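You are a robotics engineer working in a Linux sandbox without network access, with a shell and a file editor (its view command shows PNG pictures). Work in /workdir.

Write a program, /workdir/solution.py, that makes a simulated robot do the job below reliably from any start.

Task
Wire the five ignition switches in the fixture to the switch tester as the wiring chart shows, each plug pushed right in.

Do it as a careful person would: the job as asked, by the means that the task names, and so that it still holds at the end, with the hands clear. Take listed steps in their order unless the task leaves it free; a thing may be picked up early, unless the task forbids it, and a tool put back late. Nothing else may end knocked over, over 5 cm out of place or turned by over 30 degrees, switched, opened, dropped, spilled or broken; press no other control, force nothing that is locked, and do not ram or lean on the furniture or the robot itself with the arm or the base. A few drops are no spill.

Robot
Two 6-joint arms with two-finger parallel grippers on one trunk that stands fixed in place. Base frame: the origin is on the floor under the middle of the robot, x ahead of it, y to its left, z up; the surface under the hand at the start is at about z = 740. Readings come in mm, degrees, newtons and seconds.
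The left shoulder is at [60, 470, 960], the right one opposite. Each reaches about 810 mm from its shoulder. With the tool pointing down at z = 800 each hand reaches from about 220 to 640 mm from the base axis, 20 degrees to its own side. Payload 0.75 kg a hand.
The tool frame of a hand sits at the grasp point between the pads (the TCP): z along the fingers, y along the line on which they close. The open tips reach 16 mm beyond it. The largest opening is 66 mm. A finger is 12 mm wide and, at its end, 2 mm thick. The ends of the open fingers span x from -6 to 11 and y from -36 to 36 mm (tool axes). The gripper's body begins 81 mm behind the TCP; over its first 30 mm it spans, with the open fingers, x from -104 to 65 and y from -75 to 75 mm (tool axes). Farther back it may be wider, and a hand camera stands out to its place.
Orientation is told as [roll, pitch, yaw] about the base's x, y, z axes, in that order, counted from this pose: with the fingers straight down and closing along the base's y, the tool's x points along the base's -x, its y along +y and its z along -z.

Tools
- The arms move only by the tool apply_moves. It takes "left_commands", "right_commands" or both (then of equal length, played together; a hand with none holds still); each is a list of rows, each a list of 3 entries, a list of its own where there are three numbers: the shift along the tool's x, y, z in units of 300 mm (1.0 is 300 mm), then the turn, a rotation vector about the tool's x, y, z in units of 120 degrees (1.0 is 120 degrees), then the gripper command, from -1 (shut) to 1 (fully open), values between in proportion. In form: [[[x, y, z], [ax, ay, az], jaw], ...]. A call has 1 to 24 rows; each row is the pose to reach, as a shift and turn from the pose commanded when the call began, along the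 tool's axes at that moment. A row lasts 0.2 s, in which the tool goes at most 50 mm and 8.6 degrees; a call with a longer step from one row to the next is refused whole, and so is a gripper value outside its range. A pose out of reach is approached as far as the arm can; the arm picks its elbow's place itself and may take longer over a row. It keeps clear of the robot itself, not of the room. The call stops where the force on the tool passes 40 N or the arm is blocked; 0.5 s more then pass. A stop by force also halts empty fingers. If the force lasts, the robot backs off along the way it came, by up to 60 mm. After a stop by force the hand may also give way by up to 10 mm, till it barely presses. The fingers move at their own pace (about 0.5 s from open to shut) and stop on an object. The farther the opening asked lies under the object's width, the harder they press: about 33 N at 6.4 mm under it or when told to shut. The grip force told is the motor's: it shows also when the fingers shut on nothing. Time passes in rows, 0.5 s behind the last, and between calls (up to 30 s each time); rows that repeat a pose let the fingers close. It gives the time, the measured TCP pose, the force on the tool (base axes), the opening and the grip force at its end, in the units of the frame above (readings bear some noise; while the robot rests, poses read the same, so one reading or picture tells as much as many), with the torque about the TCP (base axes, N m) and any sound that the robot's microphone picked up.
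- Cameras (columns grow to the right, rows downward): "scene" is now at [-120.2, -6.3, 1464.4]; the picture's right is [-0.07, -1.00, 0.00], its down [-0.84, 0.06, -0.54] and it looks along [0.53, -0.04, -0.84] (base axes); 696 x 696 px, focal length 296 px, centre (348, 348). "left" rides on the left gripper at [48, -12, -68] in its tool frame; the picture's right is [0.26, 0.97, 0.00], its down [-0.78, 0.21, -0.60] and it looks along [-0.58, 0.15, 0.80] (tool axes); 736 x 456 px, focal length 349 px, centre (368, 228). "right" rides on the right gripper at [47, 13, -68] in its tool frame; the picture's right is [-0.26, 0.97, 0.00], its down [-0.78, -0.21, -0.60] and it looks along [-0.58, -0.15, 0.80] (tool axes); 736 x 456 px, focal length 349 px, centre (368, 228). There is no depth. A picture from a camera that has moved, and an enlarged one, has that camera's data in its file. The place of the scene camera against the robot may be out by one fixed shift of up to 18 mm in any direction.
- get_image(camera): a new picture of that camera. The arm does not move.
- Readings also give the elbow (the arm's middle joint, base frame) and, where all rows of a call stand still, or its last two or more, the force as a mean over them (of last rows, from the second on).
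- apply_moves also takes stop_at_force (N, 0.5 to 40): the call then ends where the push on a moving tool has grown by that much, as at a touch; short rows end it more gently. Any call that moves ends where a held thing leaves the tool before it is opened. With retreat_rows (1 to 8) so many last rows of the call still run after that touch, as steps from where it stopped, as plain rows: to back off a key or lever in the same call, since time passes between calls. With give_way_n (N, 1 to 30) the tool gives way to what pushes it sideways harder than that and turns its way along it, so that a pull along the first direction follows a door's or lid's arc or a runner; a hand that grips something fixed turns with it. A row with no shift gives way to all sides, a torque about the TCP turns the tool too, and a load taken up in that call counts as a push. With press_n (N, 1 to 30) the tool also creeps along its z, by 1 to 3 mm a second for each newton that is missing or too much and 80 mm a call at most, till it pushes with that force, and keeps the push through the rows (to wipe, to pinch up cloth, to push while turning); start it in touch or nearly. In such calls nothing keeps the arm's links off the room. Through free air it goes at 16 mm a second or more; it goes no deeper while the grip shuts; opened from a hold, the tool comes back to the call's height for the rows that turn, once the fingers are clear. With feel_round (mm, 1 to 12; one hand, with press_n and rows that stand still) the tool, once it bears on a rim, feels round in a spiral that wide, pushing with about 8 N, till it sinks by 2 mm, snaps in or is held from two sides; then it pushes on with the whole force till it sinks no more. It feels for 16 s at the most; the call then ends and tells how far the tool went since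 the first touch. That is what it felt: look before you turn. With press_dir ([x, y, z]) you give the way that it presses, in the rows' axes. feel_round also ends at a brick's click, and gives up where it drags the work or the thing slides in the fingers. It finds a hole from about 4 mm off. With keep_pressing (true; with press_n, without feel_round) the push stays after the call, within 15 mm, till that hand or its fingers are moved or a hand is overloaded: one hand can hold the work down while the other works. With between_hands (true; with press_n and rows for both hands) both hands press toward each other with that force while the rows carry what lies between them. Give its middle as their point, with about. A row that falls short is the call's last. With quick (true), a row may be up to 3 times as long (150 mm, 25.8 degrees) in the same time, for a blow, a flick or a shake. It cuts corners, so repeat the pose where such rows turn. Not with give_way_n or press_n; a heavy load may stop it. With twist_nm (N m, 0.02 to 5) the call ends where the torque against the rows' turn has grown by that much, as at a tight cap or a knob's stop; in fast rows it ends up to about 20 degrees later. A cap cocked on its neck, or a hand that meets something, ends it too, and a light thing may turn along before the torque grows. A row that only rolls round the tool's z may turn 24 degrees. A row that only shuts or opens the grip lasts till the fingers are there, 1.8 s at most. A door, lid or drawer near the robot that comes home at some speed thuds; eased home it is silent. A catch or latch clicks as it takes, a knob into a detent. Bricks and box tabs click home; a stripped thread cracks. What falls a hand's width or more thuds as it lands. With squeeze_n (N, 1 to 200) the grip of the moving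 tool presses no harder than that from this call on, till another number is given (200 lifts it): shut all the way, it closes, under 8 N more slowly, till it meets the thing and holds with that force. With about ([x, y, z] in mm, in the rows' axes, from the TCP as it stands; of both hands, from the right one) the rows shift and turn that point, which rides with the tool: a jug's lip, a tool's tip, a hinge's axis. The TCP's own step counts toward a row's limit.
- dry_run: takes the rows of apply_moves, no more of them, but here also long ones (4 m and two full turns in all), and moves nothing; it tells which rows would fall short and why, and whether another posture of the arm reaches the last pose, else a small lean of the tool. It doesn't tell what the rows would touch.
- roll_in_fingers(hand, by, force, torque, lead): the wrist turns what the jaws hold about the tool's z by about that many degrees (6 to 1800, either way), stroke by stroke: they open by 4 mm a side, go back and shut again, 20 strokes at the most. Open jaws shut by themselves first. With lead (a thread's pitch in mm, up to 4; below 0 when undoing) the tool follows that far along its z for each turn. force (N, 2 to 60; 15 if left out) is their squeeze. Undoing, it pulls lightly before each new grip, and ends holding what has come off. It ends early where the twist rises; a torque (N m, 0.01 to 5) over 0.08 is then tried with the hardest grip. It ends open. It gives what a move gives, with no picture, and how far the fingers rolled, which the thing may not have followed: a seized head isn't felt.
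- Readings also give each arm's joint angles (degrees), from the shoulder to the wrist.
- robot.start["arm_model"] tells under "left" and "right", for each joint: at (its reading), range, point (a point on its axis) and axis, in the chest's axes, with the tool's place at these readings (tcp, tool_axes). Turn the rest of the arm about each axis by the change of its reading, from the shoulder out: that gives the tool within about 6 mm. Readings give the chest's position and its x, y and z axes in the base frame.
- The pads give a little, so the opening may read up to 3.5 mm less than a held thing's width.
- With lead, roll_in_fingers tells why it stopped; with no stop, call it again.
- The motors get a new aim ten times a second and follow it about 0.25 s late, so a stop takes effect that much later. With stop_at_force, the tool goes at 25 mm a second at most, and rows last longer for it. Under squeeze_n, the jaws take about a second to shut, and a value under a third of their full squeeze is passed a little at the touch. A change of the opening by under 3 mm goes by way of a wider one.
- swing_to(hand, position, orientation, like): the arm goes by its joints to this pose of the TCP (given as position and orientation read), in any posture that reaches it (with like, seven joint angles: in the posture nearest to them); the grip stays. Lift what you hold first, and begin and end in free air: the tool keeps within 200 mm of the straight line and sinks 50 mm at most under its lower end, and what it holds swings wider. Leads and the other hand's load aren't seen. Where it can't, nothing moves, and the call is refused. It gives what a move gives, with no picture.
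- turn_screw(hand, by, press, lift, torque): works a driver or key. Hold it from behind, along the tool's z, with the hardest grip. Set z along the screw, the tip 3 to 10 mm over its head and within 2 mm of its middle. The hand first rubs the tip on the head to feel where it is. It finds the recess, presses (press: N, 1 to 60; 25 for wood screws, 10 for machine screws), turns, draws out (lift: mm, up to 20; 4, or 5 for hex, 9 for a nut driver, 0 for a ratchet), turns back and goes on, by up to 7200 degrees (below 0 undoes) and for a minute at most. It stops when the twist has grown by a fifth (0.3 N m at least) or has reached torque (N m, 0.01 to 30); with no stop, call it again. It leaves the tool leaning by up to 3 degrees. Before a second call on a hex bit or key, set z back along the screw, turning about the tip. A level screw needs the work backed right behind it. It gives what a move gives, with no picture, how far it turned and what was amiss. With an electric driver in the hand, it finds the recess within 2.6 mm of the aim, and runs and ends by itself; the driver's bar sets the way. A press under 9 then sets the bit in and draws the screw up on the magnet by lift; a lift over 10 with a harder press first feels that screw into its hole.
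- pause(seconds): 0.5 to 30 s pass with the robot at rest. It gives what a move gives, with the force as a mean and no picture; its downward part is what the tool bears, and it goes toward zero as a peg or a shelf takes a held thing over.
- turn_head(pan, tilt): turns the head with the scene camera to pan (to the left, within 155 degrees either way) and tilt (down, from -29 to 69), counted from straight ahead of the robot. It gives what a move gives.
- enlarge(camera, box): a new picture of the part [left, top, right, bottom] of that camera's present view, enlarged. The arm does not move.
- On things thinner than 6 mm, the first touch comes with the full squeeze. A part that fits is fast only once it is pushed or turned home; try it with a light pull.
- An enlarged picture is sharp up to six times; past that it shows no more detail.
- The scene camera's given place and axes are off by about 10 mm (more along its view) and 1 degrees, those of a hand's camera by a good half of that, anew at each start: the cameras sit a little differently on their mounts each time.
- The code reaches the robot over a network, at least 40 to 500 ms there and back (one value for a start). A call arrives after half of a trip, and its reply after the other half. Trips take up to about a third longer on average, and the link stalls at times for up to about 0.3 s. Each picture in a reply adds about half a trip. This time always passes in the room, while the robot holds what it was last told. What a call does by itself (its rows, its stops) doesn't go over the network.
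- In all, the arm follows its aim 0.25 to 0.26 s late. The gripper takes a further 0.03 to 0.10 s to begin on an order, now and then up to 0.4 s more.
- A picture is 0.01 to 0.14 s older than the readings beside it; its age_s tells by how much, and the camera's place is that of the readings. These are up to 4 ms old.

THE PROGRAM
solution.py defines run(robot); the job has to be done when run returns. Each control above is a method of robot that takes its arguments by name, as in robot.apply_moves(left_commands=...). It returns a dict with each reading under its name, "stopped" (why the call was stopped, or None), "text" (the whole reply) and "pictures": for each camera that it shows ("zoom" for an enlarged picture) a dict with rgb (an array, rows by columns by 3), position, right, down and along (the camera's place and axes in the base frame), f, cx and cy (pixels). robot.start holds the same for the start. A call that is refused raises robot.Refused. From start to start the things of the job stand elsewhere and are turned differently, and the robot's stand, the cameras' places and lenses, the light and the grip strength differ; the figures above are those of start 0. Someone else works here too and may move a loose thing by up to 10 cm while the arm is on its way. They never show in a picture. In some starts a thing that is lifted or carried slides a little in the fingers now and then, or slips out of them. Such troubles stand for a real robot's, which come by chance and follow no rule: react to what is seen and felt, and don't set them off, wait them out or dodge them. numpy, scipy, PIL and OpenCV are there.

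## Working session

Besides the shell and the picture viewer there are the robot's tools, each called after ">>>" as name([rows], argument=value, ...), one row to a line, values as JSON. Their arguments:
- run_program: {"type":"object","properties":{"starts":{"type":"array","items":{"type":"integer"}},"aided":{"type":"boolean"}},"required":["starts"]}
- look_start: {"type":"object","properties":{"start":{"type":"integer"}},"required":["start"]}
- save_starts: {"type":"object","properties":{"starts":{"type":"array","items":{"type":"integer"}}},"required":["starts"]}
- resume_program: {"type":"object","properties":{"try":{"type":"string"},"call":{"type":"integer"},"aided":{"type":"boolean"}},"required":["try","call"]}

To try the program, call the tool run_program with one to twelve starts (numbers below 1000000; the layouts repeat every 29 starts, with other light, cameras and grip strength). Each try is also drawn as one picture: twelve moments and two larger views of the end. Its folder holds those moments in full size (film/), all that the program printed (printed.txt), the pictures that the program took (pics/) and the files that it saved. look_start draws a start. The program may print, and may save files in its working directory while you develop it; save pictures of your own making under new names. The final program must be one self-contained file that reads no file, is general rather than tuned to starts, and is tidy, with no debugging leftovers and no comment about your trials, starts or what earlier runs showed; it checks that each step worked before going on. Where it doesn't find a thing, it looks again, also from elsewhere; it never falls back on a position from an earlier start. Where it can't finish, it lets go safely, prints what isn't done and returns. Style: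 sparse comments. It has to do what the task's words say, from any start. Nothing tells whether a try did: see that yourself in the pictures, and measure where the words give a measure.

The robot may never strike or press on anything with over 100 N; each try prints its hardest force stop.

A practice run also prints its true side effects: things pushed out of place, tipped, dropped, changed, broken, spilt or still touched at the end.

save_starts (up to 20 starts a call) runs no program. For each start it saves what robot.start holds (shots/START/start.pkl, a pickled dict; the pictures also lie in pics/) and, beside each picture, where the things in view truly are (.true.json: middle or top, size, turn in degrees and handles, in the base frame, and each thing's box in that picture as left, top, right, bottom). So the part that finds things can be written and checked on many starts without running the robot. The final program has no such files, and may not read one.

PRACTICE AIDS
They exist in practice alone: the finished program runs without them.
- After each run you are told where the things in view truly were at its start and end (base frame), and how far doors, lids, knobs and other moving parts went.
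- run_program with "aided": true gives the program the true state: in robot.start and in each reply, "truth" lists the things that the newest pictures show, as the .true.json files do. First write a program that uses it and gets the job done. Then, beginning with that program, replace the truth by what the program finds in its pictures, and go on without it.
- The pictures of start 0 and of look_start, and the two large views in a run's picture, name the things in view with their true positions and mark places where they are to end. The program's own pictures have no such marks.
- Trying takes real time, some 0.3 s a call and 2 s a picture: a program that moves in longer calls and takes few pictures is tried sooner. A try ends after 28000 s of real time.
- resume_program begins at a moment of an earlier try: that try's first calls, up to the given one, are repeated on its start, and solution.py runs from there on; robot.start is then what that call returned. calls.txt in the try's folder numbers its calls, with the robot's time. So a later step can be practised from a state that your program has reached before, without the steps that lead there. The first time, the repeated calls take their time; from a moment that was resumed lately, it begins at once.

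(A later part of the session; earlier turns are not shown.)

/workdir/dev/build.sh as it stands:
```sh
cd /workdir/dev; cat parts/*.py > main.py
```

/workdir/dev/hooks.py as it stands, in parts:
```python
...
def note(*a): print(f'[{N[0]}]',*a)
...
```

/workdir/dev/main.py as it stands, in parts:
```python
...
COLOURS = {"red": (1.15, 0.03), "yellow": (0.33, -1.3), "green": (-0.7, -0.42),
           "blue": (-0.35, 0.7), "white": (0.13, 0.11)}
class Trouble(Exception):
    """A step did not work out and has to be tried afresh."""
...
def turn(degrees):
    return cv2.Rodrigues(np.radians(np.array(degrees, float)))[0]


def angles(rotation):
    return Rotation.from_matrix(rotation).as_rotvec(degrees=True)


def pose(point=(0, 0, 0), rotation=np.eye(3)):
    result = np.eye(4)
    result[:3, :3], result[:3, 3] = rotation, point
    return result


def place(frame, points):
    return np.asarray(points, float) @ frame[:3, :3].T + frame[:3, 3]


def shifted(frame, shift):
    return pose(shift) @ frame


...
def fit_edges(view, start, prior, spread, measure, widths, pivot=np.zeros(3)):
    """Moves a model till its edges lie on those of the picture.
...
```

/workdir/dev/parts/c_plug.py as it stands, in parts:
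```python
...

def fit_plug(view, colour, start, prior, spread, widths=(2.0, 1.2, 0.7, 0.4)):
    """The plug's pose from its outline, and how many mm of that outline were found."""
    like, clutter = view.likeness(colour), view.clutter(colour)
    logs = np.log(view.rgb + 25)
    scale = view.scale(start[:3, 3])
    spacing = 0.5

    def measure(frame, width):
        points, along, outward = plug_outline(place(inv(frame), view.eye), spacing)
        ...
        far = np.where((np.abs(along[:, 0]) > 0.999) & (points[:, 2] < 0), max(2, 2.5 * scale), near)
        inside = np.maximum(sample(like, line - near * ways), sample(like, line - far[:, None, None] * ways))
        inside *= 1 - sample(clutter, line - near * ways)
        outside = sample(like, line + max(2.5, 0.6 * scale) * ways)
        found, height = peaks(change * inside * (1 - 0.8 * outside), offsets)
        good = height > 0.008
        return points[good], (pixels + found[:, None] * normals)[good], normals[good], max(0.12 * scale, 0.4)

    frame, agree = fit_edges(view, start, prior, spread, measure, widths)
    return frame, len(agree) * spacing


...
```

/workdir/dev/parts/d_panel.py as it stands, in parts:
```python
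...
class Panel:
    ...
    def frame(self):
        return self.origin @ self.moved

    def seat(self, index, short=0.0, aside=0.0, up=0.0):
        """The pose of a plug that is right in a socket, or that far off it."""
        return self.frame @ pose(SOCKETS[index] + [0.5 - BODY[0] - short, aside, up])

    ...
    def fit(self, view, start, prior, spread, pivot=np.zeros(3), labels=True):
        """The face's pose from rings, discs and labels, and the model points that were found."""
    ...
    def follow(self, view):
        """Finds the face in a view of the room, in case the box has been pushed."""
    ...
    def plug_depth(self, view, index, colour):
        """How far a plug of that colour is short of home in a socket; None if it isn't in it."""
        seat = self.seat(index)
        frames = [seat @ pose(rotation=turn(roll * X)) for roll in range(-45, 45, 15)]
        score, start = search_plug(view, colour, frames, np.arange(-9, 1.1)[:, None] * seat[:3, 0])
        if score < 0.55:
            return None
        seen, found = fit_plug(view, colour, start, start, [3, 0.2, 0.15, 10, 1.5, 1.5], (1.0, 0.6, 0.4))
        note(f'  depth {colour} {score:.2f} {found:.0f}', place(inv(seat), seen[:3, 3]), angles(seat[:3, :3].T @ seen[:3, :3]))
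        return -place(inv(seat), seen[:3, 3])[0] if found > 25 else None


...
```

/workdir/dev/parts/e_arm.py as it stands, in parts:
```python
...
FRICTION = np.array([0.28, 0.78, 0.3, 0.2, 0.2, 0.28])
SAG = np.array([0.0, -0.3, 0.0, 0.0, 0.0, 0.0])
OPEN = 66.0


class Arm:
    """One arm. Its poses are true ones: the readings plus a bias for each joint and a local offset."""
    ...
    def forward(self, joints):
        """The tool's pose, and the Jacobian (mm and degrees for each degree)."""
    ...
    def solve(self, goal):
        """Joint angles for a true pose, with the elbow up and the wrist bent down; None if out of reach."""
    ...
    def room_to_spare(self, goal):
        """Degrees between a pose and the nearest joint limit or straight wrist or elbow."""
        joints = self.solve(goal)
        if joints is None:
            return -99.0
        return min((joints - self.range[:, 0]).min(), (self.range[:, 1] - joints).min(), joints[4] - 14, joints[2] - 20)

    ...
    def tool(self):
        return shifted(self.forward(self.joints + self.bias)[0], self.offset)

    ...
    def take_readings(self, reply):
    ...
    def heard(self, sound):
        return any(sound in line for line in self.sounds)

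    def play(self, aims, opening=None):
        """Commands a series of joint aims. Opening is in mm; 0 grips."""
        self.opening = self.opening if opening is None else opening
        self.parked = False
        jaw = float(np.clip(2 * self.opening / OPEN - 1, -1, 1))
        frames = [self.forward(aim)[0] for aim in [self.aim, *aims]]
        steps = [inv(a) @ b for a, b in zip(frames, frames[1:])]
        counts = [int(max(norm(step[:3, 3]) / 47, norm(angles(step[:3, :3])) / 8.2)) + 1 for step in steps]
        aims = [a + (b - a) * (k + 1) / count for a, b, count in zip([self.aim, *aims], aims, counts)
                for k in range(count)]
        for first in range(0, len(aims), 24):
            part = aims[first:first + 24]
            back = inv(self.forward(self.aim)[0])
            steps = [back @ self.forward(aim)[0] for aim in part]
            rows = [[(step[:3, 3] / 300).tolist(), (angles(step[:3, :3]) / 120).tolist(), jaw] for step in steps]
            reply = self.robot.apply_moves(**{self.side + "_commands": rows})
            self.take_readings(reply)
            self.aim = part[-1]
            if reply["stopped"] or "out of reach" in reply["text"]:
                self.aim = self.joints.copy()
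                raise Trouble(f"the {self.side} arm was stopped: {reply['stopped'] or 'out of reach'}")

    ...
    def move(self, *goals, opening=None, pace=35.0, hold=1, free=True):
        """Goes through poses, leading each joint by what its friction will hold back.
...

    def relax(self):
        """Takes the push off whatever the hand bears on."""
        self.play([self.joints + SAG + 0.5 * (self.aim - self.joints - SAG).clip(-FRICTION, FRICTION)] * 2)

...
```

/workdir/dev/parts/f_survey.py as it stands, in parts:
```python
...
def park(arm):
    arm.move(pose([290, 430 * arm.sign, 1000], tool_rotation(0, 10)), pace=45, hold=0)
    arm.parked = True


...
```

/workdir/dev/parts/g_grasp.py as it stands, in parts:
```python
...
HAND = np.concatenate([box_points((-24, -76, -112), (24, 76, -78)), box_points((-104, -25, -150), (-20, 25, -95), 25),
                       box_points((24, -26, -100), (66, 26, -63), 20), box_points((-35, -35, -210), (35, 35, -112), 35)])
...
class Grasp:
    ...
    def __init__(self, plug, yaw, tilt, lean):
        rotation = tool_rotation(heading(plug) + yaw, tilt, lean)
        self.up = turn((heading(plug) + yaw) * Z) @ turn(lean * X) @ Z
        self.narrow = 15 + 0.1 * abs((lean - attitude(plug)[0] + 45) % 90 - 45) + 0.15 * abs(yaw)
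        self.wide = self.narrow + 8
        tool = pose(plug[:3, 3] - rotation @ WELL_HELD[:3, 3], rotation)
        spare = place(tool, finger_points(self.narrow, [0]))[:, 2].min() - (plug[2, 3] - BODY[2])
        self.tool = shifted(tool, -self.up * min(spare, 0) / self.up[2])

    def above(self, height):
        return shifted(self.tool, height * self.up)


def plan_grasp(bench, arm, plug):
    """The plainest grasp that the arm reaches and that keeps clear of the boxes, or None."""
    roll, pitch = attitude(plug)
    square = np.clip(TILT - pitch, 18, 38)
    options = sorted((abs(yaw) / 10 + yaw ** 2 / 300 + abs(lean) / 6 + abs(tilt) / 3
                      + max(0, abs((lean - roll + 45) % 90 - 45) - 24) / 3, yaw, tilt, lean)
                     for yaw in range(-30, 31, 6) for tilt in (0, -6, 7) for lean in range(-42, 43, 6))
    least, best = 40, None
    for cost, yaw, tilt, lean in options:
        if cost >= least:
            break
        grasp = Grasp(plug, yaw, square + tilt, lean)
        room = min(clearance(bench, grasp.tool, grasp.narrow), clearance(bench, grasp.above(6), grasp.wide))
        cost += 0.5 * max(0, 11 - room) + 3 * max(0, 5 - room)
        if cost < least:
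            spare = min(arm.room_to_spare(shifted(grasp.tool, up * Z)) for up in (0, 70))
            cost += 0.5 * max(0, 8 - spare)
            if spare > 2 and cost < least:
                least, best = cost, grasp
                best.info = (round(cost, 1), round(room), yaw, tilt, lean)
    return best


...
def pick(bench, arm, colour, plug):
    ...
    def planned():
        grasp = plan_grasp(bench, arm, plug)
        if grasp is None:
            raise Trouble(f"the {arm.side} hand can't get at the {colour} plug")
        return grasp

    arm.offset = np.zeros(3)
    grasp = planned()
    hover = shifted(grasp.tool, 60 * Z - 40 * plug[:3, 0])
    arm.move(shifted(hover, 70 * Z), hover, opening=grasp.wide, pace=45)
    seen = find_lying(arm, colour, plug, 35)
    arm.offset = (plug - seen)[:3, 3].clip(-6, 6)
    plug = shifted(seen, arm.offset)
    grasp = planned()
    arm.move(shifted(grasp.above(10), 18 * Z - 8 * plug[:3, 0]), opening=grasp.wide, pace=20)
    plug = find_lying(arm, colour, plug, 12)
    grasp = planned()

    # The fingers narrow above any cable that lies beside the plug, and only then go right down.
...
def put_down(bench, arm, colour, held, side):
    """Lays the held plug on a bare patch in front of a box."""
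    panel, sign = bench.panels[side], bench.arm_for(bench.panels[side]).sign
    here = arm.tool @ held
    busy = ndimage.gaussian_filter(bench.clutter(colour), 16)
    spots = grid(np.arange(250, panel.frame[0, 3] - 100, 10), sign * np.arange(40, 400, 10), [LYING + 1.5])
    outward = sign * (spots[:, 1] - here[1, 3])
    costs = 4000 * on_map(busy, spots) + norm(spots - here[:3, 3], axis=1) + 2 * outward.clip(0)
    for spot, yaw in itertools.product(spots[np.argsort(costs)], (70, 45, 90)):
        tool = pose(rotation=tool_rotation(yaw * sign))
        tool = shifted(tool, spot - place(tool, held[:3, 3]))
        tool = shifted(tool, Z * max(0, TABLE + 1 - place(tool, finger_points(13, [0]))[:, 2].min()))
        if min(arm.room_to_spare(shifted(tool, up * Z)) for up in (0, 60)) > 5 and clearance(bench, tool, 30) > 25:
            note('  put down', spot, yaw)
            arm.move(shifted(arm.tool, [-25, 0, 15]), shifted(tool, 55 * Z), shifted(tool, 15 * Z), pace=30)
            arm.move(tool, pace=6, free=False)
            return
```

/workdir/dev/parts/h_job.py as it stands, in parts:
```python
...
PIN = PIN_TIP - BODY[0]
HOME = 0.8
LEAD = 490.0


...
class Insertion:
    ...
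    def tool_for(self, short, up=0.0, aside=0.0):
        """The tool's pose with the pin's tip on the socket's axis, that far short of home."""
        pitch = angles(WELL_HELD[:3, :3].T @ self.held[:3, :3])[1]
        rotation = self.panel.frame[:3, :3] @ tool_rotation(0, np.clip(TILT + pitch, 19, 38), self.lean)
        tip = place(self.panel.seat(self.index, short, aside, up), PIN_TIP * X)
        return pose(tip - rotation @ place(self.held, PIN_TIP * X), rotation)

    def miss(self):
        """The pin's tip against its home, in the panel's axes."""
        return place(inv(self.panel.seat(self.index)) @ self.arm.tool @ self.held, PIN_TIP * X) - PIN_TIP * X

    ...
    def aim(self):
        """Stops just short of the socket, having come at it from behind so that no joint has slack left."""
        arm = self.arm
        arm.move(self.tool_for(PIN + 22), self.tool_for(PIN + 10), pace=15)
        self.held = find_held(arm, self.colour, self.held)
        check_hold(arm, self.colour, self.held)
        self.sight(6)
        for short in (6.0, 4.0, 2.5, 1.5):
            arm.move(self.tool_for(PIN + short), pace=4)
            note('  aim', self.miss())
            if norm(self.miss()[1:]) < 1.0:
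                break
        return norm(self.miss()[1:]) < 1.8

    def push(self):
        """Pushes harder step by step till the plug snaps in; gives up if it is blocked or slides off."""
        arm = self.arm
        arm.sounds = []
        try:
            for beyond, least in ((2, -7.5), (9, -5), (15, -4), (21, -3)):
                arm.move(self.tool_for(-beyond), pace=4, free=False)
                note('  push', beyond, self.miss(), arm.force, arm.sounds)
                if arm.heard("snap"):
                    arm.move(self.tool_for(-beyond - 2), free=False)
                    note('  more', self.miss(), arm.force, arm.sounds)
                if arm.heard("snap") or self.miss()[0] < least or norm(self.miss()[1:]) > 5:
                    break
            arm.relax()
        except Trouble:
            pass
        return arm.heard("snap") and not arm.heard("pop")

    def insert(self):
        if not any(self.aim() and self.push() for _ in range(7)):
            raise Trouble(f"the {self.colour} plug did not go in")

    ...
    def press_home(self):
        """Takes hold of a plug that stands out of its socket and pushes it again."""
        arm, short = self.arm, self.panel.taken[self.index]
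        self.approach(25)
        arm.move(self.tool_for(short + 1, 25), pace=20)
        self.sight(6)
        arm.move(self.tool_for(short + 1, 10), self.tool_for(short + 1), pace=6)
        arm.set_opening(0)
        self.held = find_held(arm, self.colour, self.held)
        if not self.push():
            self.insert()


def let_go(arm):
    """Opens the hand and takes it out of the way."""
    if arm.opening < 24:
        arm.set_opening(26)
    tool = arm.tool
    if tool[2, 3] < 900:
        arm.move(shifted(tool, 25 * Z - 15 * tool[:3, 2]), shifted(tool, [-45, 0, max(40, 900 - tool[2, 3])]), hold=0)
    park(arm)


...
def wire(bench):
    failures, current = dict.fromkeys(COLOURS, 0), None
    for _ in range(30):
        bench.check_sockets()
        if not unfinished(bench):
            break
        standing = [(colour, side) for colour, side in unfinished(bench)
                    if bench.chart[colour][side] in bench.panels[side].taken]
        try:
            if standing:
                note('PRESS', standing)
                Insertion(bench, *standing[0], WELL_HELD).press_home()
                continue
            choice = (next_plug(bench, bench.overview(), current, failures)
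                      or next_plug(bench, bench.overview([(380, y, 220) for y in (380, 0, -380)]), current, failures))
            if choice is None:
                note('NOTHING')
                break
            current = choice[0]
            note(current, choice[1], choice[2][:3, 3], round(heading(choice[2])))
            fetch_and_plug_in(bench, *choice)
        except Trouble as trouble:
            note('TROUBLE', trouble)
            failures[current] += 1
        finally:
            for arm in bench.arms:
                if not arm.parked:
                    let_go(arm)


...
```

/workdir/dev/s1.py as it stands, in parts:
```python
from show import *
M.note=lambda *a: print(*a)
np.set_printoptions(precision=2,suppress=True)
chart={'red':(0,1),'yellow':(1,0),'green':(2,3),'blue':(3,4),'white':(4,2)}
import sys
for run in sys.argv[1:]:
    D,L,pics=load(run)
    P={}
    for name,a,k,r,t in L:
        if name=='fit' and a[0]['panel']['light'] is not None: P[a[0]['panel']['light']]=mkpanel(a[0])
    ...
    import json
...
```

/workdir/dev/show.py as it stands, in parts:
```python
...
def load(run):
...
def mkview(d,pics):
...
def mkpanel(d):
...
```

```bash
cd /workdir/dev && python - <<'EOF'
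def sub(p,a,b):
    s=open(p).read(); assert s.count(a)==1,(p,a,s.count(a)); open(p,'w').write(s.replace(a,b))
p='parts/e_arm.py'
sub(p,'''OPEN = 66.0
''','''STIFFNESS = np.array([1.5, 6.5, 5.5, 0.7, 1.3, 0.3])  # N m for each degree
OPEN = 66.0
''')
sub(p,'''    def play(self, aims, opening=None):''','''    def rows(self, aims):
        back = inv(self.forward(self.aim)[0])
        steps = [back @ self.forward(aim)[0] for aim in aims]
        jaw = float(np.clip(2 * self.opening / OPEN - 1, -1, 1))
        return {self.side + "_commands": [[(step[:3, 3] / 300).tolist(), (angles(step[:3, :3]) / 120).tolist(), jaw]
                                          for step in steps]}

    def reaches(self, *goals):
        """Asks whether poses, given with a little to spare, are within reach and clear of the robot itself."""
        aims = [self.solve(shifted(goal, -8 * X)) for goal in goals]
        if any(aim is None for aim in aims):
            return False
        text = self.robot.dry_run(**self.rows(aims))["text"]
        if 'short' in text: note('  dry', text[:130])
        return "fall short" not in text

    def play(self, aims, opening=None):''')
sub(p,'''        jaw = float(np.clip(2 * self.opening / OPEN - 1, -1, 1))
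        frames = [self''','''        frames = [self''')
sub(p,'''            part = aims[first:first + 24]
            back = inv(self.forward(self.aim)[0])
            steps = [back @ self.forward(aim)[0] for aim in part]
            rows = [[(step[:3, 3] / 300).tolist(), (angles(step[:3, :3]) / 120).tolist(), jaw] for step in steps]
            reply = self.robot.apply_moves(**{self.side + "_commands": rows})
            self.take_readings(reply)
            self.aim = part[-1]
''','''            part = aims[first:first + 24]
            reply = self.robot.apply_moves(**self.rows(part))
            self.take_readings(reply)
            self.aim = part[-1]
''')
sub(p,'''    def relax(self):''','''    def press(self, goal, force):
        """Bears with a force on what is at a pose, by winding each soft joint up for its share."""
        joints = self.solve(goal)
        if joints is None:
            raise Trouble(f"the {self.side} arm can't reach that far")
        jacobian = self.forward(joints)[1]
        lead = np.sign(np.linalg.solve(jacobian, np.r_[force, 0, 0, 0])) * FRICTION
        aim = joints + SAG + lead + np.degrees(force @ jacobian[:3]) / 1000 / STIFFNESS
        self.play([self.aim + part * (aim - self.aim) for part in (0.33, 0.67, 1, 1)])

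    def relax(self):''')
sub(p,'''        self.play([self.joints + SAG + 0.5 * (self.aim - self.joints - SAG).clip(-FRICTION, FRICTION)] * 2)''',
'''        aim = self.joints + SAG + 0.5 * (self.aim - self.joints - SAG).clip(-FRICTION, FRICTION)
        self.play([(self.aim + aim) / 2, aim, aim])''')

p='parts/c_plug.py'
sub(p,"widths=(2.0, 1.2, 0.7, 0.4)):","widths=(2.0, 1.2, 0.7, 0.4), pivot=np.zeros(3)):")
sub(p,"fit_edges(view, start, prior, spread, measure, widths)","fit_edges(view, start, prior, spread, measure, widths, pivot)")

p='parts/d_panel.py'
sub(p,'''        seen, found = fit_plug(view, colour, start, start, [3, 0.2, 0.15, 10, 1.5, 1.5], (1.0, 0.6, 0.4))
        note(f'  depth {colour} {score:.2f} {found:.0f}', place(inv(seat), seen[:3, 3]), angles(seat[:3, :3].T @ seen[:3, :3]))
        return -place(inv(seat), seen[:3, 3])[0] if found > 25 else None
''','''        pin = 17 * X
        fits = [fit_plug(view, colour, start, start, [3, 0.2, 0.1, 10, 3, 3], (1.0, 0.6, 0.4), pin)
                for start in [start @ pose(rotation=turn(roll * X)) for roll in (0, -30, 30)]]
        seen, found = max(fits, key=lambda fit: fit[1])
        note(f'  depth {colour} {score:.2f} {found:.0f}', place(inv(seat) @ seen, pin) - pin, Rotation.from_matrix(seat[:3, :3].T @ seen[:3, :3]).as_euler('xyz', degrees=True))
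        return (pin - place(inv(seat) @ seen, pin))[0] if found > 25 else None
''')

p='parts/f_survey.py'
sub(p,"pose([290, 430 * arm.sign, 1000]","pose([325, 430 * arm.sign, 1000]")

p='parts/g_grasp.py'
sub(p,'''    def above(self, height):
        return shifted(self.tool, height * self.up)
''','''        self.hover = shifted(self.tool, 60 * Z - 40 * plug[:3, 0] * [plug[0, 3] > 320, 1, 0])

    def above(self, height):
        return shifted(self.tool, height * self.up)
'''.replace("        self.hover","        self.hover",1))
s=open(p).read().replace("/ self.up[2])\n\n        self.hover","/ self.up[2])\n        self.hover"); open(p,'w').write(s)
sub(p,'''        if cost < least:
            spare = min(arm.room_to_spare(shifted(grasp.tool, up * Z)) for up in (0, 70))
            cost += 0.5 * max(0, 8 - spare)
            if spare > 2 and cost < least:
                least, best = cost, grasp
                best.info = (round(cost, 1), round(room), yaw, tilt, lean)
    return best
''','''        cost += 0.15 * max(0, 190 - place(grasp.tool, HAND)[:, 0].min())
        if cost < least:
            spare = min(arm.room_to_spare(tool) for tool in (grasp.tool, grasp.hover))
            cost += 0.5 * max(0, 8 - spare)
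            if spare > 2 and cost < least and (grasp.tool[0, 3] > 320 or arm.reaches(grasp.hover, grasp.tool)):
                least, best = cost, grasp
                best.info = (round(cost, 1), round(room), yaw, tilt, lean)
    return best
''')
sub(p,'''    hover = shifted(grasp.tool, 60 * Z - 40 * plug[:3, 0])
    arm.move(shifted(hover, 70 * Z), hover, opening=grasp.wide, pace=45)
''','''    arm.move(shifted(grasp.hover, 70 * Z + max(0, 290 - plug[0, 3]) * X), grasp.hover, opening=grasp.wide, pace=45)
''')
sub(p,"np.arange(250, panel","np.arange(300, panel")

p='parts/h_job.py'
sub(p,'''            arm.move(self.tool_for(PIN + short), pace=4)
            note('  aim', self.miss())
            if norm(self.miss()[1:]) < 1.0:
                break
        return norm(self.miss()[1:]) < 1.8
''','''            arm.move(self.tool_for(PIN + short, HIGH), pace=4)
            note('  aim', self.miss())
            if norm(self.miss()[1:] - [0, HIGH]) < 0.9:
                break
        if norm(self.miss()[1:] - [0, HIGH]) > 1.8:
            return False
        arm.move(self.tool_for(PIN - 4, HIGH), pace=3, free=False)
        note('  enter', self.miss(), arm.force)
        return True
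''')
sub(p,'''            for beyond, least in ((2, -7.5), (9, -5), (15, -4), (21, -3)):
                arm.move(self.tool_for(-beyond), pace=4, free=False)
                note('  push', beyond, self.miss(), arm.force, arm.sounds)
                if arm.heard("snap"):
                    arm.move(self.tool_for(-beyond - 2), free=False)
                    note('  more', self.miss(), arm.force, arm.sounds)
                if arm.heard("snap") or self.miss()[0] < least or norm(self.miss()[1:]) > 5:
                    break
            arm.relax()
''','''            for force, least in ((4, -99), (8, -8), (12, -6), (15, -5), (18, -4)):
                snapped = arm.heard("snap")
                arm.press(self.tool_for(-self.miss()[0] - 1), force * self.panel.frame[:3, 0])
                note('  more' if snapped else '  push', force, self.miss(), arm.force, arm.sounds)
                if snapped or self.miss()[0] < least or norm(self.miss()[1:]) > 5:
                    break
            arm.relax()
''')
sub(p,'''        if not self.push():
            self.insert()
''','''        self.push()
''')
sub(p,"HOME = 0.8\n","HOME = 0.8\nHIGH = 0.5\n")
sub(p,'''    tool = arm.tool
    if tool[2, 3] < 900:
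        arm.move(shifted(tool, 25 * Z - 15 * tool[:3, 2]), shifted(tool, [-45, 0, max(40, 900 - tool[2, 3])]), hold=0)
''','''    tool = arm.tool
    if tool[2, 3] < 900:
        back = np.clip(325 - tool[0, 3], -45, 90)
        arm.move(shifted(tool, 25 * Z - 15 * tool[:3, 2]), shifted(tool, [back, 0, max(40, 900 - tool[2, 3])]), hold=0)
''')
sub(p,'''    failures, current = dict.fromkeys(COLOURS, 0), None
''','''    failures, current, pressed = dict.fromkeys(COLOURS, 0), None, []
''')
sub(p,'''                    if bench.chart[colour][side] in bench.panels[side].taken]
''','''                    if bench.chart[colour][side] in bench.panels[side].taken and pressed.count((colour, side)) < 2]
''')
sub(p,'''                note('PRESS', standing)
''','''                note('PRESS', standing)
                current = standing[0][0]
                pressed.append(standing[0])
''')
EOF
sh build.sh; python s1.py 011_start4 012_start0 2>&1 | grep depth
```

```text
  depth red 0.99 76 [ 0.03 -0.02  0.01] [ 4.37 -0.04  0.1 ]
  depth yellow 1.00 78 [0.01 0.   0.01] [-1.33 -1.63 -0.82]
  depth green 1.00 75 [-0.1  -0.02  0.01] [-0.58  0.6  -0.29]
  depth blue 0.97 74 [0.04 0.08 0.01] [-1.76 -0.27 -0.18]
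  depth white 1.00 76 [ 0.18  0.09 -0.02] [ 0.79 -0.48  0.24]
  depth red 0.98 73 [-0.53 -0.29  0.2 ] [-3.89  0.7  -1.45]
  depth yellow 1.00 66 [-1.89  0.14  0.05] [10.52 -0.97  0.41]
  depth green 1.00 67 [-0.56 -0.09  0.02] [-1.53  0.49 -0.98]
  depth blue 0.97 70 [-0.36 -0.1   0.02] [-1.29  0.89 -0.85]
  depth white 0.91 72 [-0.02  0.09  0.04] [-0.26 -1.11 -0.21]
  depth red 0.95 78 [-0.19  0.    0.01] [ 5.21 -0.92  1.23]
  depth yellow 1.00 78 [-0.12  0.04  0.02] [-0.88 -1.2  -0.47]
  depth green 1.00 75 [-0.29 -0.02  0.01] [ 0.07 -0.09 -0.02]
  depth blue 0.95 74 [-0.11 -0.04  0.02] [-0.44 -0.6   0.21]
  depth white 1.00 76 [-0.22 -0.02  0.01] [-0.42 -0.77 -1.22]
  depth red 0.96 70 [-0.37  0.02 -0.01] [-0.79  0.07 -0.68]
  depth yellow 1.00 57 [-0.59 -0.58  0.23] [-1.04  1.02 -0.43]
  depth green 0.98 64 [-0.5  -0.01 -0.  ] [-1.89  0.68 -0.57]
  depth blue 0.97 67 [-0.43 -0.08 -0.01] [-2.33  0.37 -0.73]
  depth white 0.96 72 [-0.19  0.03  0.01] [-0.17 -1.23  0.11]
```

```bash
cd /workdir/dev && cat > s4.py <<'EOF'
from show import *
M.note=lambda *a: print(*a)
np.set_printoptions(precision=2,suppress=True)
chart={'red':(0,1),'yellow':(1,0),'green':(2,3),'blue':(3,4),'white':(4,2)}
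D,L,pics=load(sys.argv[1])
for item in sys.argv[2:]:
    n,c=item.split(':'); n=int(n)
    name,a,k,r,t=[e for e in L if e[0]=='fit' and e[1][1]['view']==n][0]
    p=mkpanel(a[0]); v=mkview(a[1],pics); M.note=lambda *a:0; p.follow(v); M.note=lambda *a: print(n,*a); p.plug_depth(v,chart[c][int(p.light)],c)
EOF
python s4.py 012_start0 48:yellow 55:yellow 108:red 117:red 140:blue 151:blue 158:blue 165:blue; grep -B8 PRESS ../runs/012_start1/log.txt | grep depth | awk '{ if ($6 ~ /-1\.|-0\.[89]|-2\./) print }'
```

```text
48   depth yellow 1.00 56 [-0.74  0.06  0.02] [ 9.34 -0.54 -0.65]
55   depth yellow 0.99 72 [-1.25  0.21  0.11] [ 9.88 -0.94 -2.02]
108   depth red 0.99 76 [-0.34  0.05  0.02] [11.54 -4.04 -0.72]
117   depth red 0.98 79 [-0.54 -0.01  0.02] [ 5.25 -4.1  -0.33]
140   depth blue 0.96 76 [-0.13  0.08  0.01] [ 0.18 -2.81  0.04]
151   depth blue 0.96 75 [-0.04  0.01  0.01] [-1.02 -2.23  0.05]
158   depth blue 0.99 76 [-0.59  0.04  0.01] [-0.48 -5.28  0.76]
165   depth blue 0.97 78 [-0.36  0.01  0.01] [ 0.12 -3.74  0.69]
[49]   depth white 1.00 76 [-0.9 -0.1  0. ] [-6.3 -2.4 -0. ]
[67]   depth white 0.90 76 [-1.1  0.2 -0. ] [-0.4 -2.7 -0.1]
[90]   depth yellow 1.00 68 [-2.  -0.1  0. ] [-4.2 -3.3 -1.2]
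```

>>> run_program(starts=[0,1,12])

```text
start 0: the program ran to its end; ended at 621 s after 367 calls; force stops 0; side effects: none; picture: runs/014_start0/film.png
truly, at the start (base frame, mm): red lead middle [388.0, 70.0, 743.0]; red plug middle [382.0, 342.0, 746.0], turned -105.0 degrees; red plug middle [394.0, -202.0, 746.0], turned -41.0 degrees; yellow lead middle [468.0, -81.0, 743.0]; yellow plug middle [493.0, 190.0, 746.0], turned -77.0 degrees; yellow plug middle [442.0, -351.0, 746.0], turned -170.0 degrees; green lead middle [287.0, 65.0, 743.0]; green plug middle [315.0, 334.0, 746.0], turned -153.0 degrees; green plug middle [278.0, -206.0, 746.0], turned -82.0 degrees; blue lead middle [322.0, -15.0, 743.0]; blue plug middle [271.0, 250.0, 747.0], turned -74.0 degrees; blue plug middle [354.0, -284.0, 746.0], turned -148.0 degrees; white lead middle [436.0, 42.0, 743.0]; white plug middle [446.0, 313.0, 746.0], turned -146.0 degrees; white plug middle [426.0, -230.0, 746.0], turned -51.0 degrees; switch tester middle [588.0, -130.0, 797.0], turned -90.0 degrees
truly, at the end (base frame, mm): red lead middle [415.0, 83.0, 760.0]; red plug middle [508.0, 284.0, 780.0], turned 90.0 degrees; red plug middle [530.0, -80.0, 780.0], turned 165.0 degrees; yellow lead middle [405.0, 88.0, 761.0]; yellow plug middle [510.0, 234.0, 780.0], turned -135.0 degrees; yellow plug middle [530.0, -30.0, 780.0], turned -89.0 degrees; green lead middle [412.0, 2.0, 762.0]; green plug middle [511.0, 185.0, 780.0], turned 21.0 degrees; green plug middle [530.0, -180.0, 780.0], turned -147.0 degrees; blue lead middle [413.0, -49.0, 759.0]; blue plug middle [513.0, 134.0, 780.0], turned 22.0 degrees; blue plug middle [530.0, -230.0, 780.0], turned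 156.0 degrees; white lead middle [405.0, 16.0, 757.0]; white plug middle [515.0, 84.0, 780.0], turned 77.0 degrees; white plug middle [530.0, -130.0, 780.0], turned 130.0 degrees; dial hub middle [383.0, -500.0, 745.0], turned -90.0 degrees

start 1: the program ran to its end; ended at 687 s after 370 calls; force stops 0; side effects: none; picture: runs/014_start1/film.png
truly, at the start (base frame, mm): red lead middle [380.0, -11.0, 744.0]; red plug middle [390.0, 260.0, 746.0], turned -100.0 degrees; red plug middle [412.0, -275.0, 746.0], turned -75.0 degrees; yellow lead middle [411.0, -160.0, 743.0]; yellow plug middle [422.0, 110.0, 747.0], turned -86.0 degrees; yellow plug middle [378.0, -430.0, 746.0], turned 134.0 degrees; green lead middle [309.0, -106.0, 743.0]; green plug middle [288.0, 165.0, 746.0], turned -141.0 degrees; green plug middle [330.0, -377.0, 746.0], turned -65.0 degrees; blue lead middle [460.0, 42.0, 743.0]; blue plug middle [448.0, 314.0, 746.0], turned 70.0 degrees; blue plug middle [460.0, -229.0, 746.0], turned 53.0 degrees; white lead middle [410.0, -29.0, 743.0]; white plug middle [463.0, 237.0, 746.0], turned -118.0 degrees; white plug middle [360.0, -292.0, 746.0], turned -136.0 degrees; switch fixture middle [572.0, 145.0, 797.0], turned -87.0 degrees
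truly, at the end (base frame, mm): red lead middle [419.0, 38.0, 761.0]; red plug middle [512.0, 242.0, 780.0], turned 81.0 degrees; red plug middle [530.0, -130.0, 780.0], turned 169.0 degrees; yellow lead middle [407.0, 22.0, 759.0]; yellow plug middle [515.0, 192.0, 780.0], turned 9.0 degrees; yellow plug middle [531.0, -80.0, 780.0], turned -161.0 degrees; green lead middle [418.0, -44.0, 764.0]; green plug middle [518.0, 142.0, 780.0], turned 6.0 degrees; green plug middle [531.0, -230.0, 780.0], turned 101.0 degrees; blue lead middle [430.0, -75.0, 759.0]; blue plug middle [521.0, 92.0, 780.0], turned 60.0 degrees; blue plug middle [530.0, -280.0, 780.0], turned -72.0 degrees; white lead middle [419.0, -26.0, 759.0]; white plug middle [524.0, 43.0, 780.0], turned -88.0 degrees; white plug middle [530.0, -180.0, 779.0], turned -90.0 degrees; dial hub middle [383.0, -550.0, 745.0], turned -90.0 degrees

start 12: the program ran to its end; ended at 668 s after 436 calls; force stops 0; side effects: none; picture: runs/014_start12/film.png
truly, at the start (base frame, mm): red lead middle [403.0, -129.0, 743.0]; red plug middle [438.0, 139.0, 748.0], turned 165.0 degrees; red plug middle [396.0, -401.0, 746.0], turned 19.0 degrees; yellow lead middle [432.0, -43.0, 743.0]; yellow plug middle [415.0, 228.0, 746.0], turned -63.0 degrees; yellow plug middle [448.0, -314.0, 746.0], turned -125.0 degrees; green lead middle [265.0, -92.0, 743.0]; green plug middle [252.0, 180.0, 746.0], turned -142.0 degrees; green plug middle [279.0, -363.0, 746.0], turned -67.0 degrees; blue lead middle [380.0, 62.0, 744.0]; blue plug middle [415.0, 331.0, 746.0], turned 14.0 degrees; blue plug middle [350.0, -207.0, 747.0], turned -95.0 degrees; white lead middle [345.0, -64.0, 744.0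]; white plug middle [304.0, 199.0, 746.0], turned -175.0 degrees; white plug middle [420.0, -325.0, 747.0], turned -76.0 degrees; switch fixture middle [505.0, 143.0, 797.0], turned -85.0 degrees
truly, at the end (base frame, mm): red lead middle [363.0, 29.0, 757.0]; red plug middle [438.0, 237.0, 780.0], turned -85.0 degrees; red plug middle [480.0, -130.0, 780.0], turned 129.0 degrees; yellow lead middle [373.0, -4.0, 757.0]; yellow plug middle [442.0, 187.0, 780.0], turned -85.0 degrees; yellow plug middle [480.0, -80.0, 780.0], turned 87.0 degrees; green lead middle [355.0, -52.0, 763.0]; green plug middle [447.0, 138.0, 780.0], turned 45.0 degrees; green plug middle [480.0, -230.0, 780.0], turned 92.0 degrees; blue lead middle [359.0, -101.0, 758.0]; blue plug middle [451.0, 88.0, 780.0], turned 91.0 degrees; blue plug middle [480.0, -280.0, 780.0], turned 102.0 degrees; white lead middle [344.0, -40.0, 756.0]; white plug middle [455.0, 38.0, 780.0], turned 21.0 degrees; white plug middle [480.0, -180.0, 780.0], turned 169.0 degrees; dial hub middle [333.0, -550.0, 745.0], turned -90.0 degrees
```

```bash
cd /workdir && cat > dev/sum.sh <<'EOF'
#!/bin/sh
# usage: sum.sh RUN   -> short digest of each start
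for d in /workdir/runs/$1_*; do
  echo "== $(basename $d): picks $(grep -c ' grasp ' $d/log.txt) aims $(grep -c ' enter ' $d/log.txt) snaps $(grep -c ' more ' $d/log.txt)"
  grep -E "PRESS|TROUBLE|END|NOTH|!!|Error|File|put down|dry|DRAG|done" $d/log.txt | cut -c1-${2:-130} | head -${3:-25}
  grep depth $d/log.txt | tail -10 | sed -E 's/.*depth ([a-z]{1})[a-z]* [0-9.]+ [0-9]+ \[ *([-0-9.]+) .*\[ *[-0-9.]+ +([-0-9.]+) +([-0-9.]+) *\]/\1 \2 (\3,\4)/' | tr '\n' ' '; echo
done
EOF
chmod +x dev/sum.sh; dev/sum.sh 014; grep -h -E "aim|enter|push|more" runs/014_start0/log.txt | cut -c1-100 | head -90
```

```text
== 014_start0: picks 10 aims 11 snaps 8
[118] PRESS [('green', 1)]
[123] END []
r -0. (-2.2,0.3) y -0.1 (-1.7,-0.6) g -0.5 (-0.7,-1.3) b 0. (-2.4,-0.2) w -0. (-0.9,-0.5) r -0.5 (-0.9,-0.3) y -0.6 (2.,0.) g -0.6 (0.7,-0.2) b -0.5 (-0.2,-0.7) w -0.3 (-0.5,0.2) 
== 014_start1: picks 10 aims 12 snaps 9
[122] END []
r 0.1 (-2.9,-0.1) y -0.1 (-1.8,-0.5) g -0.1 (-0.9,-0.4) b 0.6 (-3.1,0.1) w 0. (-1.,-2.) r -0.3 (-0.8,0.4) y -0.2 (1.1,-0.6) g -0.4 (1.,-0.6) b -0.1 (-0.,-1.1) w -0.3 (-3.,0.1) 
== 014_start12: picks 10 aims 10 snaps 8
[68] PRESS [('red', 1)]
[115]   dry left hand would fall short: row 2 (row 2: the arm would meet the robot's body; short by 19.0 mm and 0.0 degrees; no cl
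[115]   dry left hand would fall short: row 2 (row 2: the arm would meet the robot's body; short by 20.0 mm and 0.0 degrees; no cl
[115]   dry left hand would fall short: row 2 (row 2: the arm would meet the robot's body; short by 19.0 mm and 0.0 degrees; no cl
[115]   dry left hand would fall short: row 2 (row 2: the arm would meet the robot's body; short by 28.0 mm and 0.0 degrees; no cl
[115]   dry left hand would fall short: row 2 (row 2: the arm would meet the robot's body; short by 10.0 mm and 0.0 degrees; no cl
[115]   dry left hand would fall short: row 2 (row 2: the arm would meet the robot's body; short by 23.0 mm and 0.0 degrees; no cl
[115]   dry left hand would fall short: row 2 (row 2: the arm would meet the robot's body; short by 16.0 mm and 0.0 degrees; no cl
[115]   dry left hand would fall short: row 2 (row 2: the arm would meet the robot's body; short by 29.0 mm and 0.0 degrees; no cl
[115]   dry left hand would fall short: row 2 (row 2: the arm would meet the robot's body; short by 12.0 mm and 0.0 degrees; no cl
[115]   dry left hand would fall short: row 2 (row 2: the arm would meet the robot's body; short by 27.0 mm and 0.0 degrees; no cl
[115]   dry left hand would fall short: row 2 (row 2: the arm would meet the robot's body; short by 7.0 mm and 0.0 degrees; no cle
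[115]   dry left hand would fall short: row 2 (row 2: the arm would meet the robot's body; short by 15.0 mm and 0.0 degrees; no cl
[115]   dry left hand would fall short: row 2 (row 2: the arm would meet the robot's body; short by 19.0 mm and 0.0 degrees; no cl
[115]   dry left hand would fall short: row 2 (row 2: the arm would meet the robot's body; short by 20.0 mm and 0.0 degrees; no cl
[115]   dry left hand would fall short: row 2 (row 2: the arm would meet the robot's body; short by 19.0 mm and 0.0 degrees; no cl
[115]   dry left hand would fall short: row 2 (row 2: the arm would meet the robot's body; short by 28.0 mm and 0.0 degrees; no cl
[115]   dry left hand would fall short: row 2 (row 2: the arm would meet the robot's body; short by 12.0 mm and 0.0 degrees; no cl
[115]   dry left hand would fall short: row 2 (row 2: the arm would meet the robot's body; short by 23.0 mm and 0.0 degrees; no cl
[115]   dry left hand would fall short: row 2 (row 2: the arm would meet the robot's body; short by 16.0 mm and 0.0 degrees; no cl
[115]   dry left hand would fall short: row 2 (row 2: the arm would meet the robot's body; short by 29.0 mm and 0.0 degrees; no cl
[115]   dry left hand would fall short: row 2 (row 2: the arm would meet the robot's body; short by 12.0 mm and 0.0 degrees; no cl
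[115]   dry left hand would fall short: row 2 (row 2: the arm would meet the robot's body; short by 27.0 mm and 0.0 degrees; no cl
[115]   dry left hand would fall short: row 2 (row 2: the arm would meet the robot's body; short by 9.0 mm and 0.0 degrees; no cle
[115]   dry left hand would fall short: row 2 (row 2: the arm would meet the robot's body; short by 15.0 mm and 0.0 degrees; no cl
r -0.2 (-1.,0.2) y -0.1 (-2.6,-0.1) g -0.6 (0.1,-0.1) b -0.3 (-0.4,0.1) w -0.4 (-2.2,-0.9) r -0.3 (-0.3,0.1) y -0.4 (-0.1,1.2) g -0.6 (0.3,0.) b -0.6 (-0.9,-0.4) w -0.6 (-1.7,-0.8) 
[24]   aim [-16.7   0.5  -1.5]
[24]   aim [-14.1  -1.6   0.9]
[24]   aim [-12.1  -0.4   1.2]
[24]   enter [-8.7 -0.2  0.7] [-12.    9.3   3.8]
[24]   push 4 [-7.3 -0.1  0.7] [-6.9  3.7  2.4] []
[24]   push 8 [-5.4  0.2  0.9] [-10.    2.4   2.9] []
[24]   push 12 [-3.1  0.3  0.9] [-16.9   5.2   1.2] []
[24]   push 15 [-0.8  0.4  0.7] [-24.8   9.4   4.1] ['heard: snap']
[24]   more 18 [-0.2  0.2  0.8] [-30.6  11.2   6.2] ['heard: snap']
[34]   aim [-16.4   2.5  -0.6]
[34]   aim [-13.8   0.    0.2]
[34]   enter [-7.4  0.5  0.2] [-10.   -6.6   3.5]
[34]   push 4 [-6.4  0.4  0.1] [-10.6  -4.8   3.1] []
[34]   push 8 [-4.9  0.5  0.1] [-11.9  -2.6   4.6] []
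[34]   push 12 [-0.8  0.5  0.2] [-16.8  -6.5   2.1] ['heard: snap']
[34]   more 15 [-0.6  0.6  0.1] [-25.5  -9.1   6. ] ['heard: snap']
[44]   aim [-14.1   0.4   0.7]
[44]   enter [-9.4  1.1 -2.1] [-9.8 -9.   2.7]
[44]   push 4 [-8.9  1.3 -2.2] [-6.6 -1.3  2.8] []
[44]   push 8 [-8.9  1.5 -2.2] [-7.4  3.   3.5] []
[46]   aim [-17.    0.    0.3]
[46]   enter [-8.8 -0.1  0.3] [-9.4 -8.9  3.8]
[46]   push 4 [-6.6 -0.   0.4] [-8.7 -3.9  0.7] []
[46]   push 8 [-6.3  0.1  0.4] [-11.5  -4.5   2.3] []
[46]   push 12 [-4.6 -0.   0.4] [-16.   -5.2   2.3] []
[46]   push 15 [-1.3  0.1  0.2] [-16.3  -4.1  -0.2] ['heard: snap']
[46]   more 18 [-0.4  0.4  0.5] [-22.   -5.2   2.8] ['heard: snap']
[56]   aim [-17.1   1.7  -0.2]
[56]   aim [-15.1   0.5   0. ]
[56]   enter [-8.2 -0.2  0.1] [-9.1  5.2  3.2]
[56]   push 4 [-6.7 -0.   0.2] [-8.9  1.5  3. ] []
[56]   push 8 [-5.1  0.2  0.2] [-16.4   4.9   4.9] []
[56]   push 12 [-2.2  0.   0.4] [-15.6   3.5   2.5] []
[56]   push 15 [-0.4  0.3  0.3] [-22.7   5.6   6.9] ['heard: snap']
[56]   more 18 [-0.3  0.2  0.2] [-28.7   6.9   7.4] ['heard: snap']
[66]   aim [-16.3   0.   -0.8]
[66]   aim [-14.4   0.2   0.3]
[66]   enter [-7.7  0.  -0.6] [-11.7  -9.7   3.2]
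[66]   push 4 [-6.2  0.  -0.6] [-12.6  -7.8   2.6] []
[66]   push 8 [-4.6 -0.1 -0.7] [-8.5 -0.8  3. ] []
[66]   push 12 [-4.1  0.1 -0.6] [-20.3  -8.8   1.9] []
[66]   push 15 [-0.5  0.2 -0.4] [-20.2  -6.3  -0.3] ['heard: snap']
[66]   more 18 [-0.2  0.4 -0.5] [-29.3 -11.1   4.8] ['heard: snap']
[76]   aim [-16.6   0.5   0.2]
[76]   enter [-7.4 -0.1  0.1] [-9.6  3.9  5.4]
[76]   push 4 [-6.3 -0.2 -0.1] [-8.9  2.2  5.1] []
[76]   push 8 [-4.6  0.1 -0.1] [-15.9   3.9   7.1] []
[76]   push 12 [ 0.1 -0.1  0.3] [-13.3   0.8   4.8] ['heard: snap']
[76]   more 15 [0.4 0.  0.2] [-23.6   4.1   7.2] ['heard: snap']
[86]   aim [-17.    0.5  -2. ]
[86]   aim [-16.1   0.9  -1.9]
[86]   aim [-13.1  -0.2   0.8]
[86]   enter [-8.3 -0.   0.2] [-11.    7.1   7.2]
[86]   push 4 [-7.4  0.2  0.7] [-10.1   4.8   3.2] []
[86]   push 8 [-5.7  0.3  0.4] [-14.3   5.1   5.1] []
[86]   push 12 [-2.7  0.4  0.8] [-11.7   1.4   1.8] ['heard: snap']
[86]   more 15 [-1.4  0.6  0.3] [-24.3   7.4   7.1] ['heard: snap']
[96]   aim [-16.    0.4   0.2]
[96]   enter [-7.6  0.2 -0.5] [-8.4 -4.2  4.5]
[96]   push 4 [-6.4  0.1 -0.7] [-9.5 -2.9  5.3] []
[96]   push 8 [-5.2  0.3 -0.7] [-10.2  -2.7   4.1] []
[96]   push 12 [-3.   0.1 -0.4] [-13.3  -2.2   2.6] []
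[96]   push 15 [-0.2  0.2 -0.5] [-16.9  -1.4   6.8] ['heard: snap']
[96]   more 18 [ 0.4  0.2 -0.4] [-25.3  -4.3   8.7] ['heard: snap']
[106]   aim [-15.4   0.2   0.3]
[106]   enter [-8.8  0.2 -0.3] [-6.5  5.   2.9]
[106]   push 4 [-7.5  0.6  0. ] [-4.9  1.3  2.2] []
[106]   push 8 [-6.1  0.7  0. ] [-10.2   3.2   1.7] []
[106]   push 12 [-4.6  0.7 -0.3] [-12.4   3.1   1.7] []
[106]   push 15 [-1.9  0.6 -0.1] [-15.2   2.3   0.2] []
[106]   push 18 [ 0.5  0.7 -0.3] [-21.7   3.9   3.2] ['heard: snap']
[116]   aim [-16.1   0.9   0.5]
[116]   aim [-16.    0.5  -0.2]
[116]   enter [-9.3 -1.6 -1.3] [-6.8 -4.8  1. ]
[116]   push 4 [-8.2  0.2 -0.1] [-2.5  1.   1.2] []
[116]   push 8 [-6.8 -0.1 -0.1] [-8.9 -0.9  1.3] []
[116]   push 12 [-5.5 -0.  -0.2] [-12.8  -2.    0.2] []
[116]   push 15 [-4.2  0.2 -0.3] [-16.7  -3.1   0.7] []
[116]   push 18 [-1.2  0.1 -0.2] [-15.7  -0.2  -1.7] ['heard: snap']
[121]   push 4 [-1.5 -0.   0.2] [-13.2  -4.7   4.2] []
[121]   push 8 [-1.   0.1 -0. ] [-10.8  -2.3   2.7] []
[121]   push 12 [-0.1 -0.  -0. ] [-12.    1.7   4.2] []
[121]   push 15 [ 0.   0.1 -0.1] [-20.1  -1.9   6.8] []
[121]   push 18 [ 0.   0.1 -0.2] [-25.1  -4.7   5.5] []
```

```bash
cd /workdir/dev && python - <<'EOF'
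def sub(p,a,b):
    s=open(p).read(); assert s.count(a)==1,(p,a,s.count(a)); open(p,'w').write(s.replace(a,b))
p='parts/h_job.py'
sub(p,'''            for force, least in ((4, -99), (8, -8), (12, -6), (15, -5), (18, -4)):
                snapped = arm.heard("snap")
''','''            for force, least in ((5, -99), (9, -8), (13, -6.8), (17, -5.5), (20, -4), (23, -3)):
                snapped = arm.heard("snap") or self.miss()[0] > -0.5 and force > 17
''')
EOF
sh build.sh; sed -i 's/put down|dry|DRAG/put down|DRAG/' sum.sh; cp -r parts parts_014
```

```text
(no output)
```

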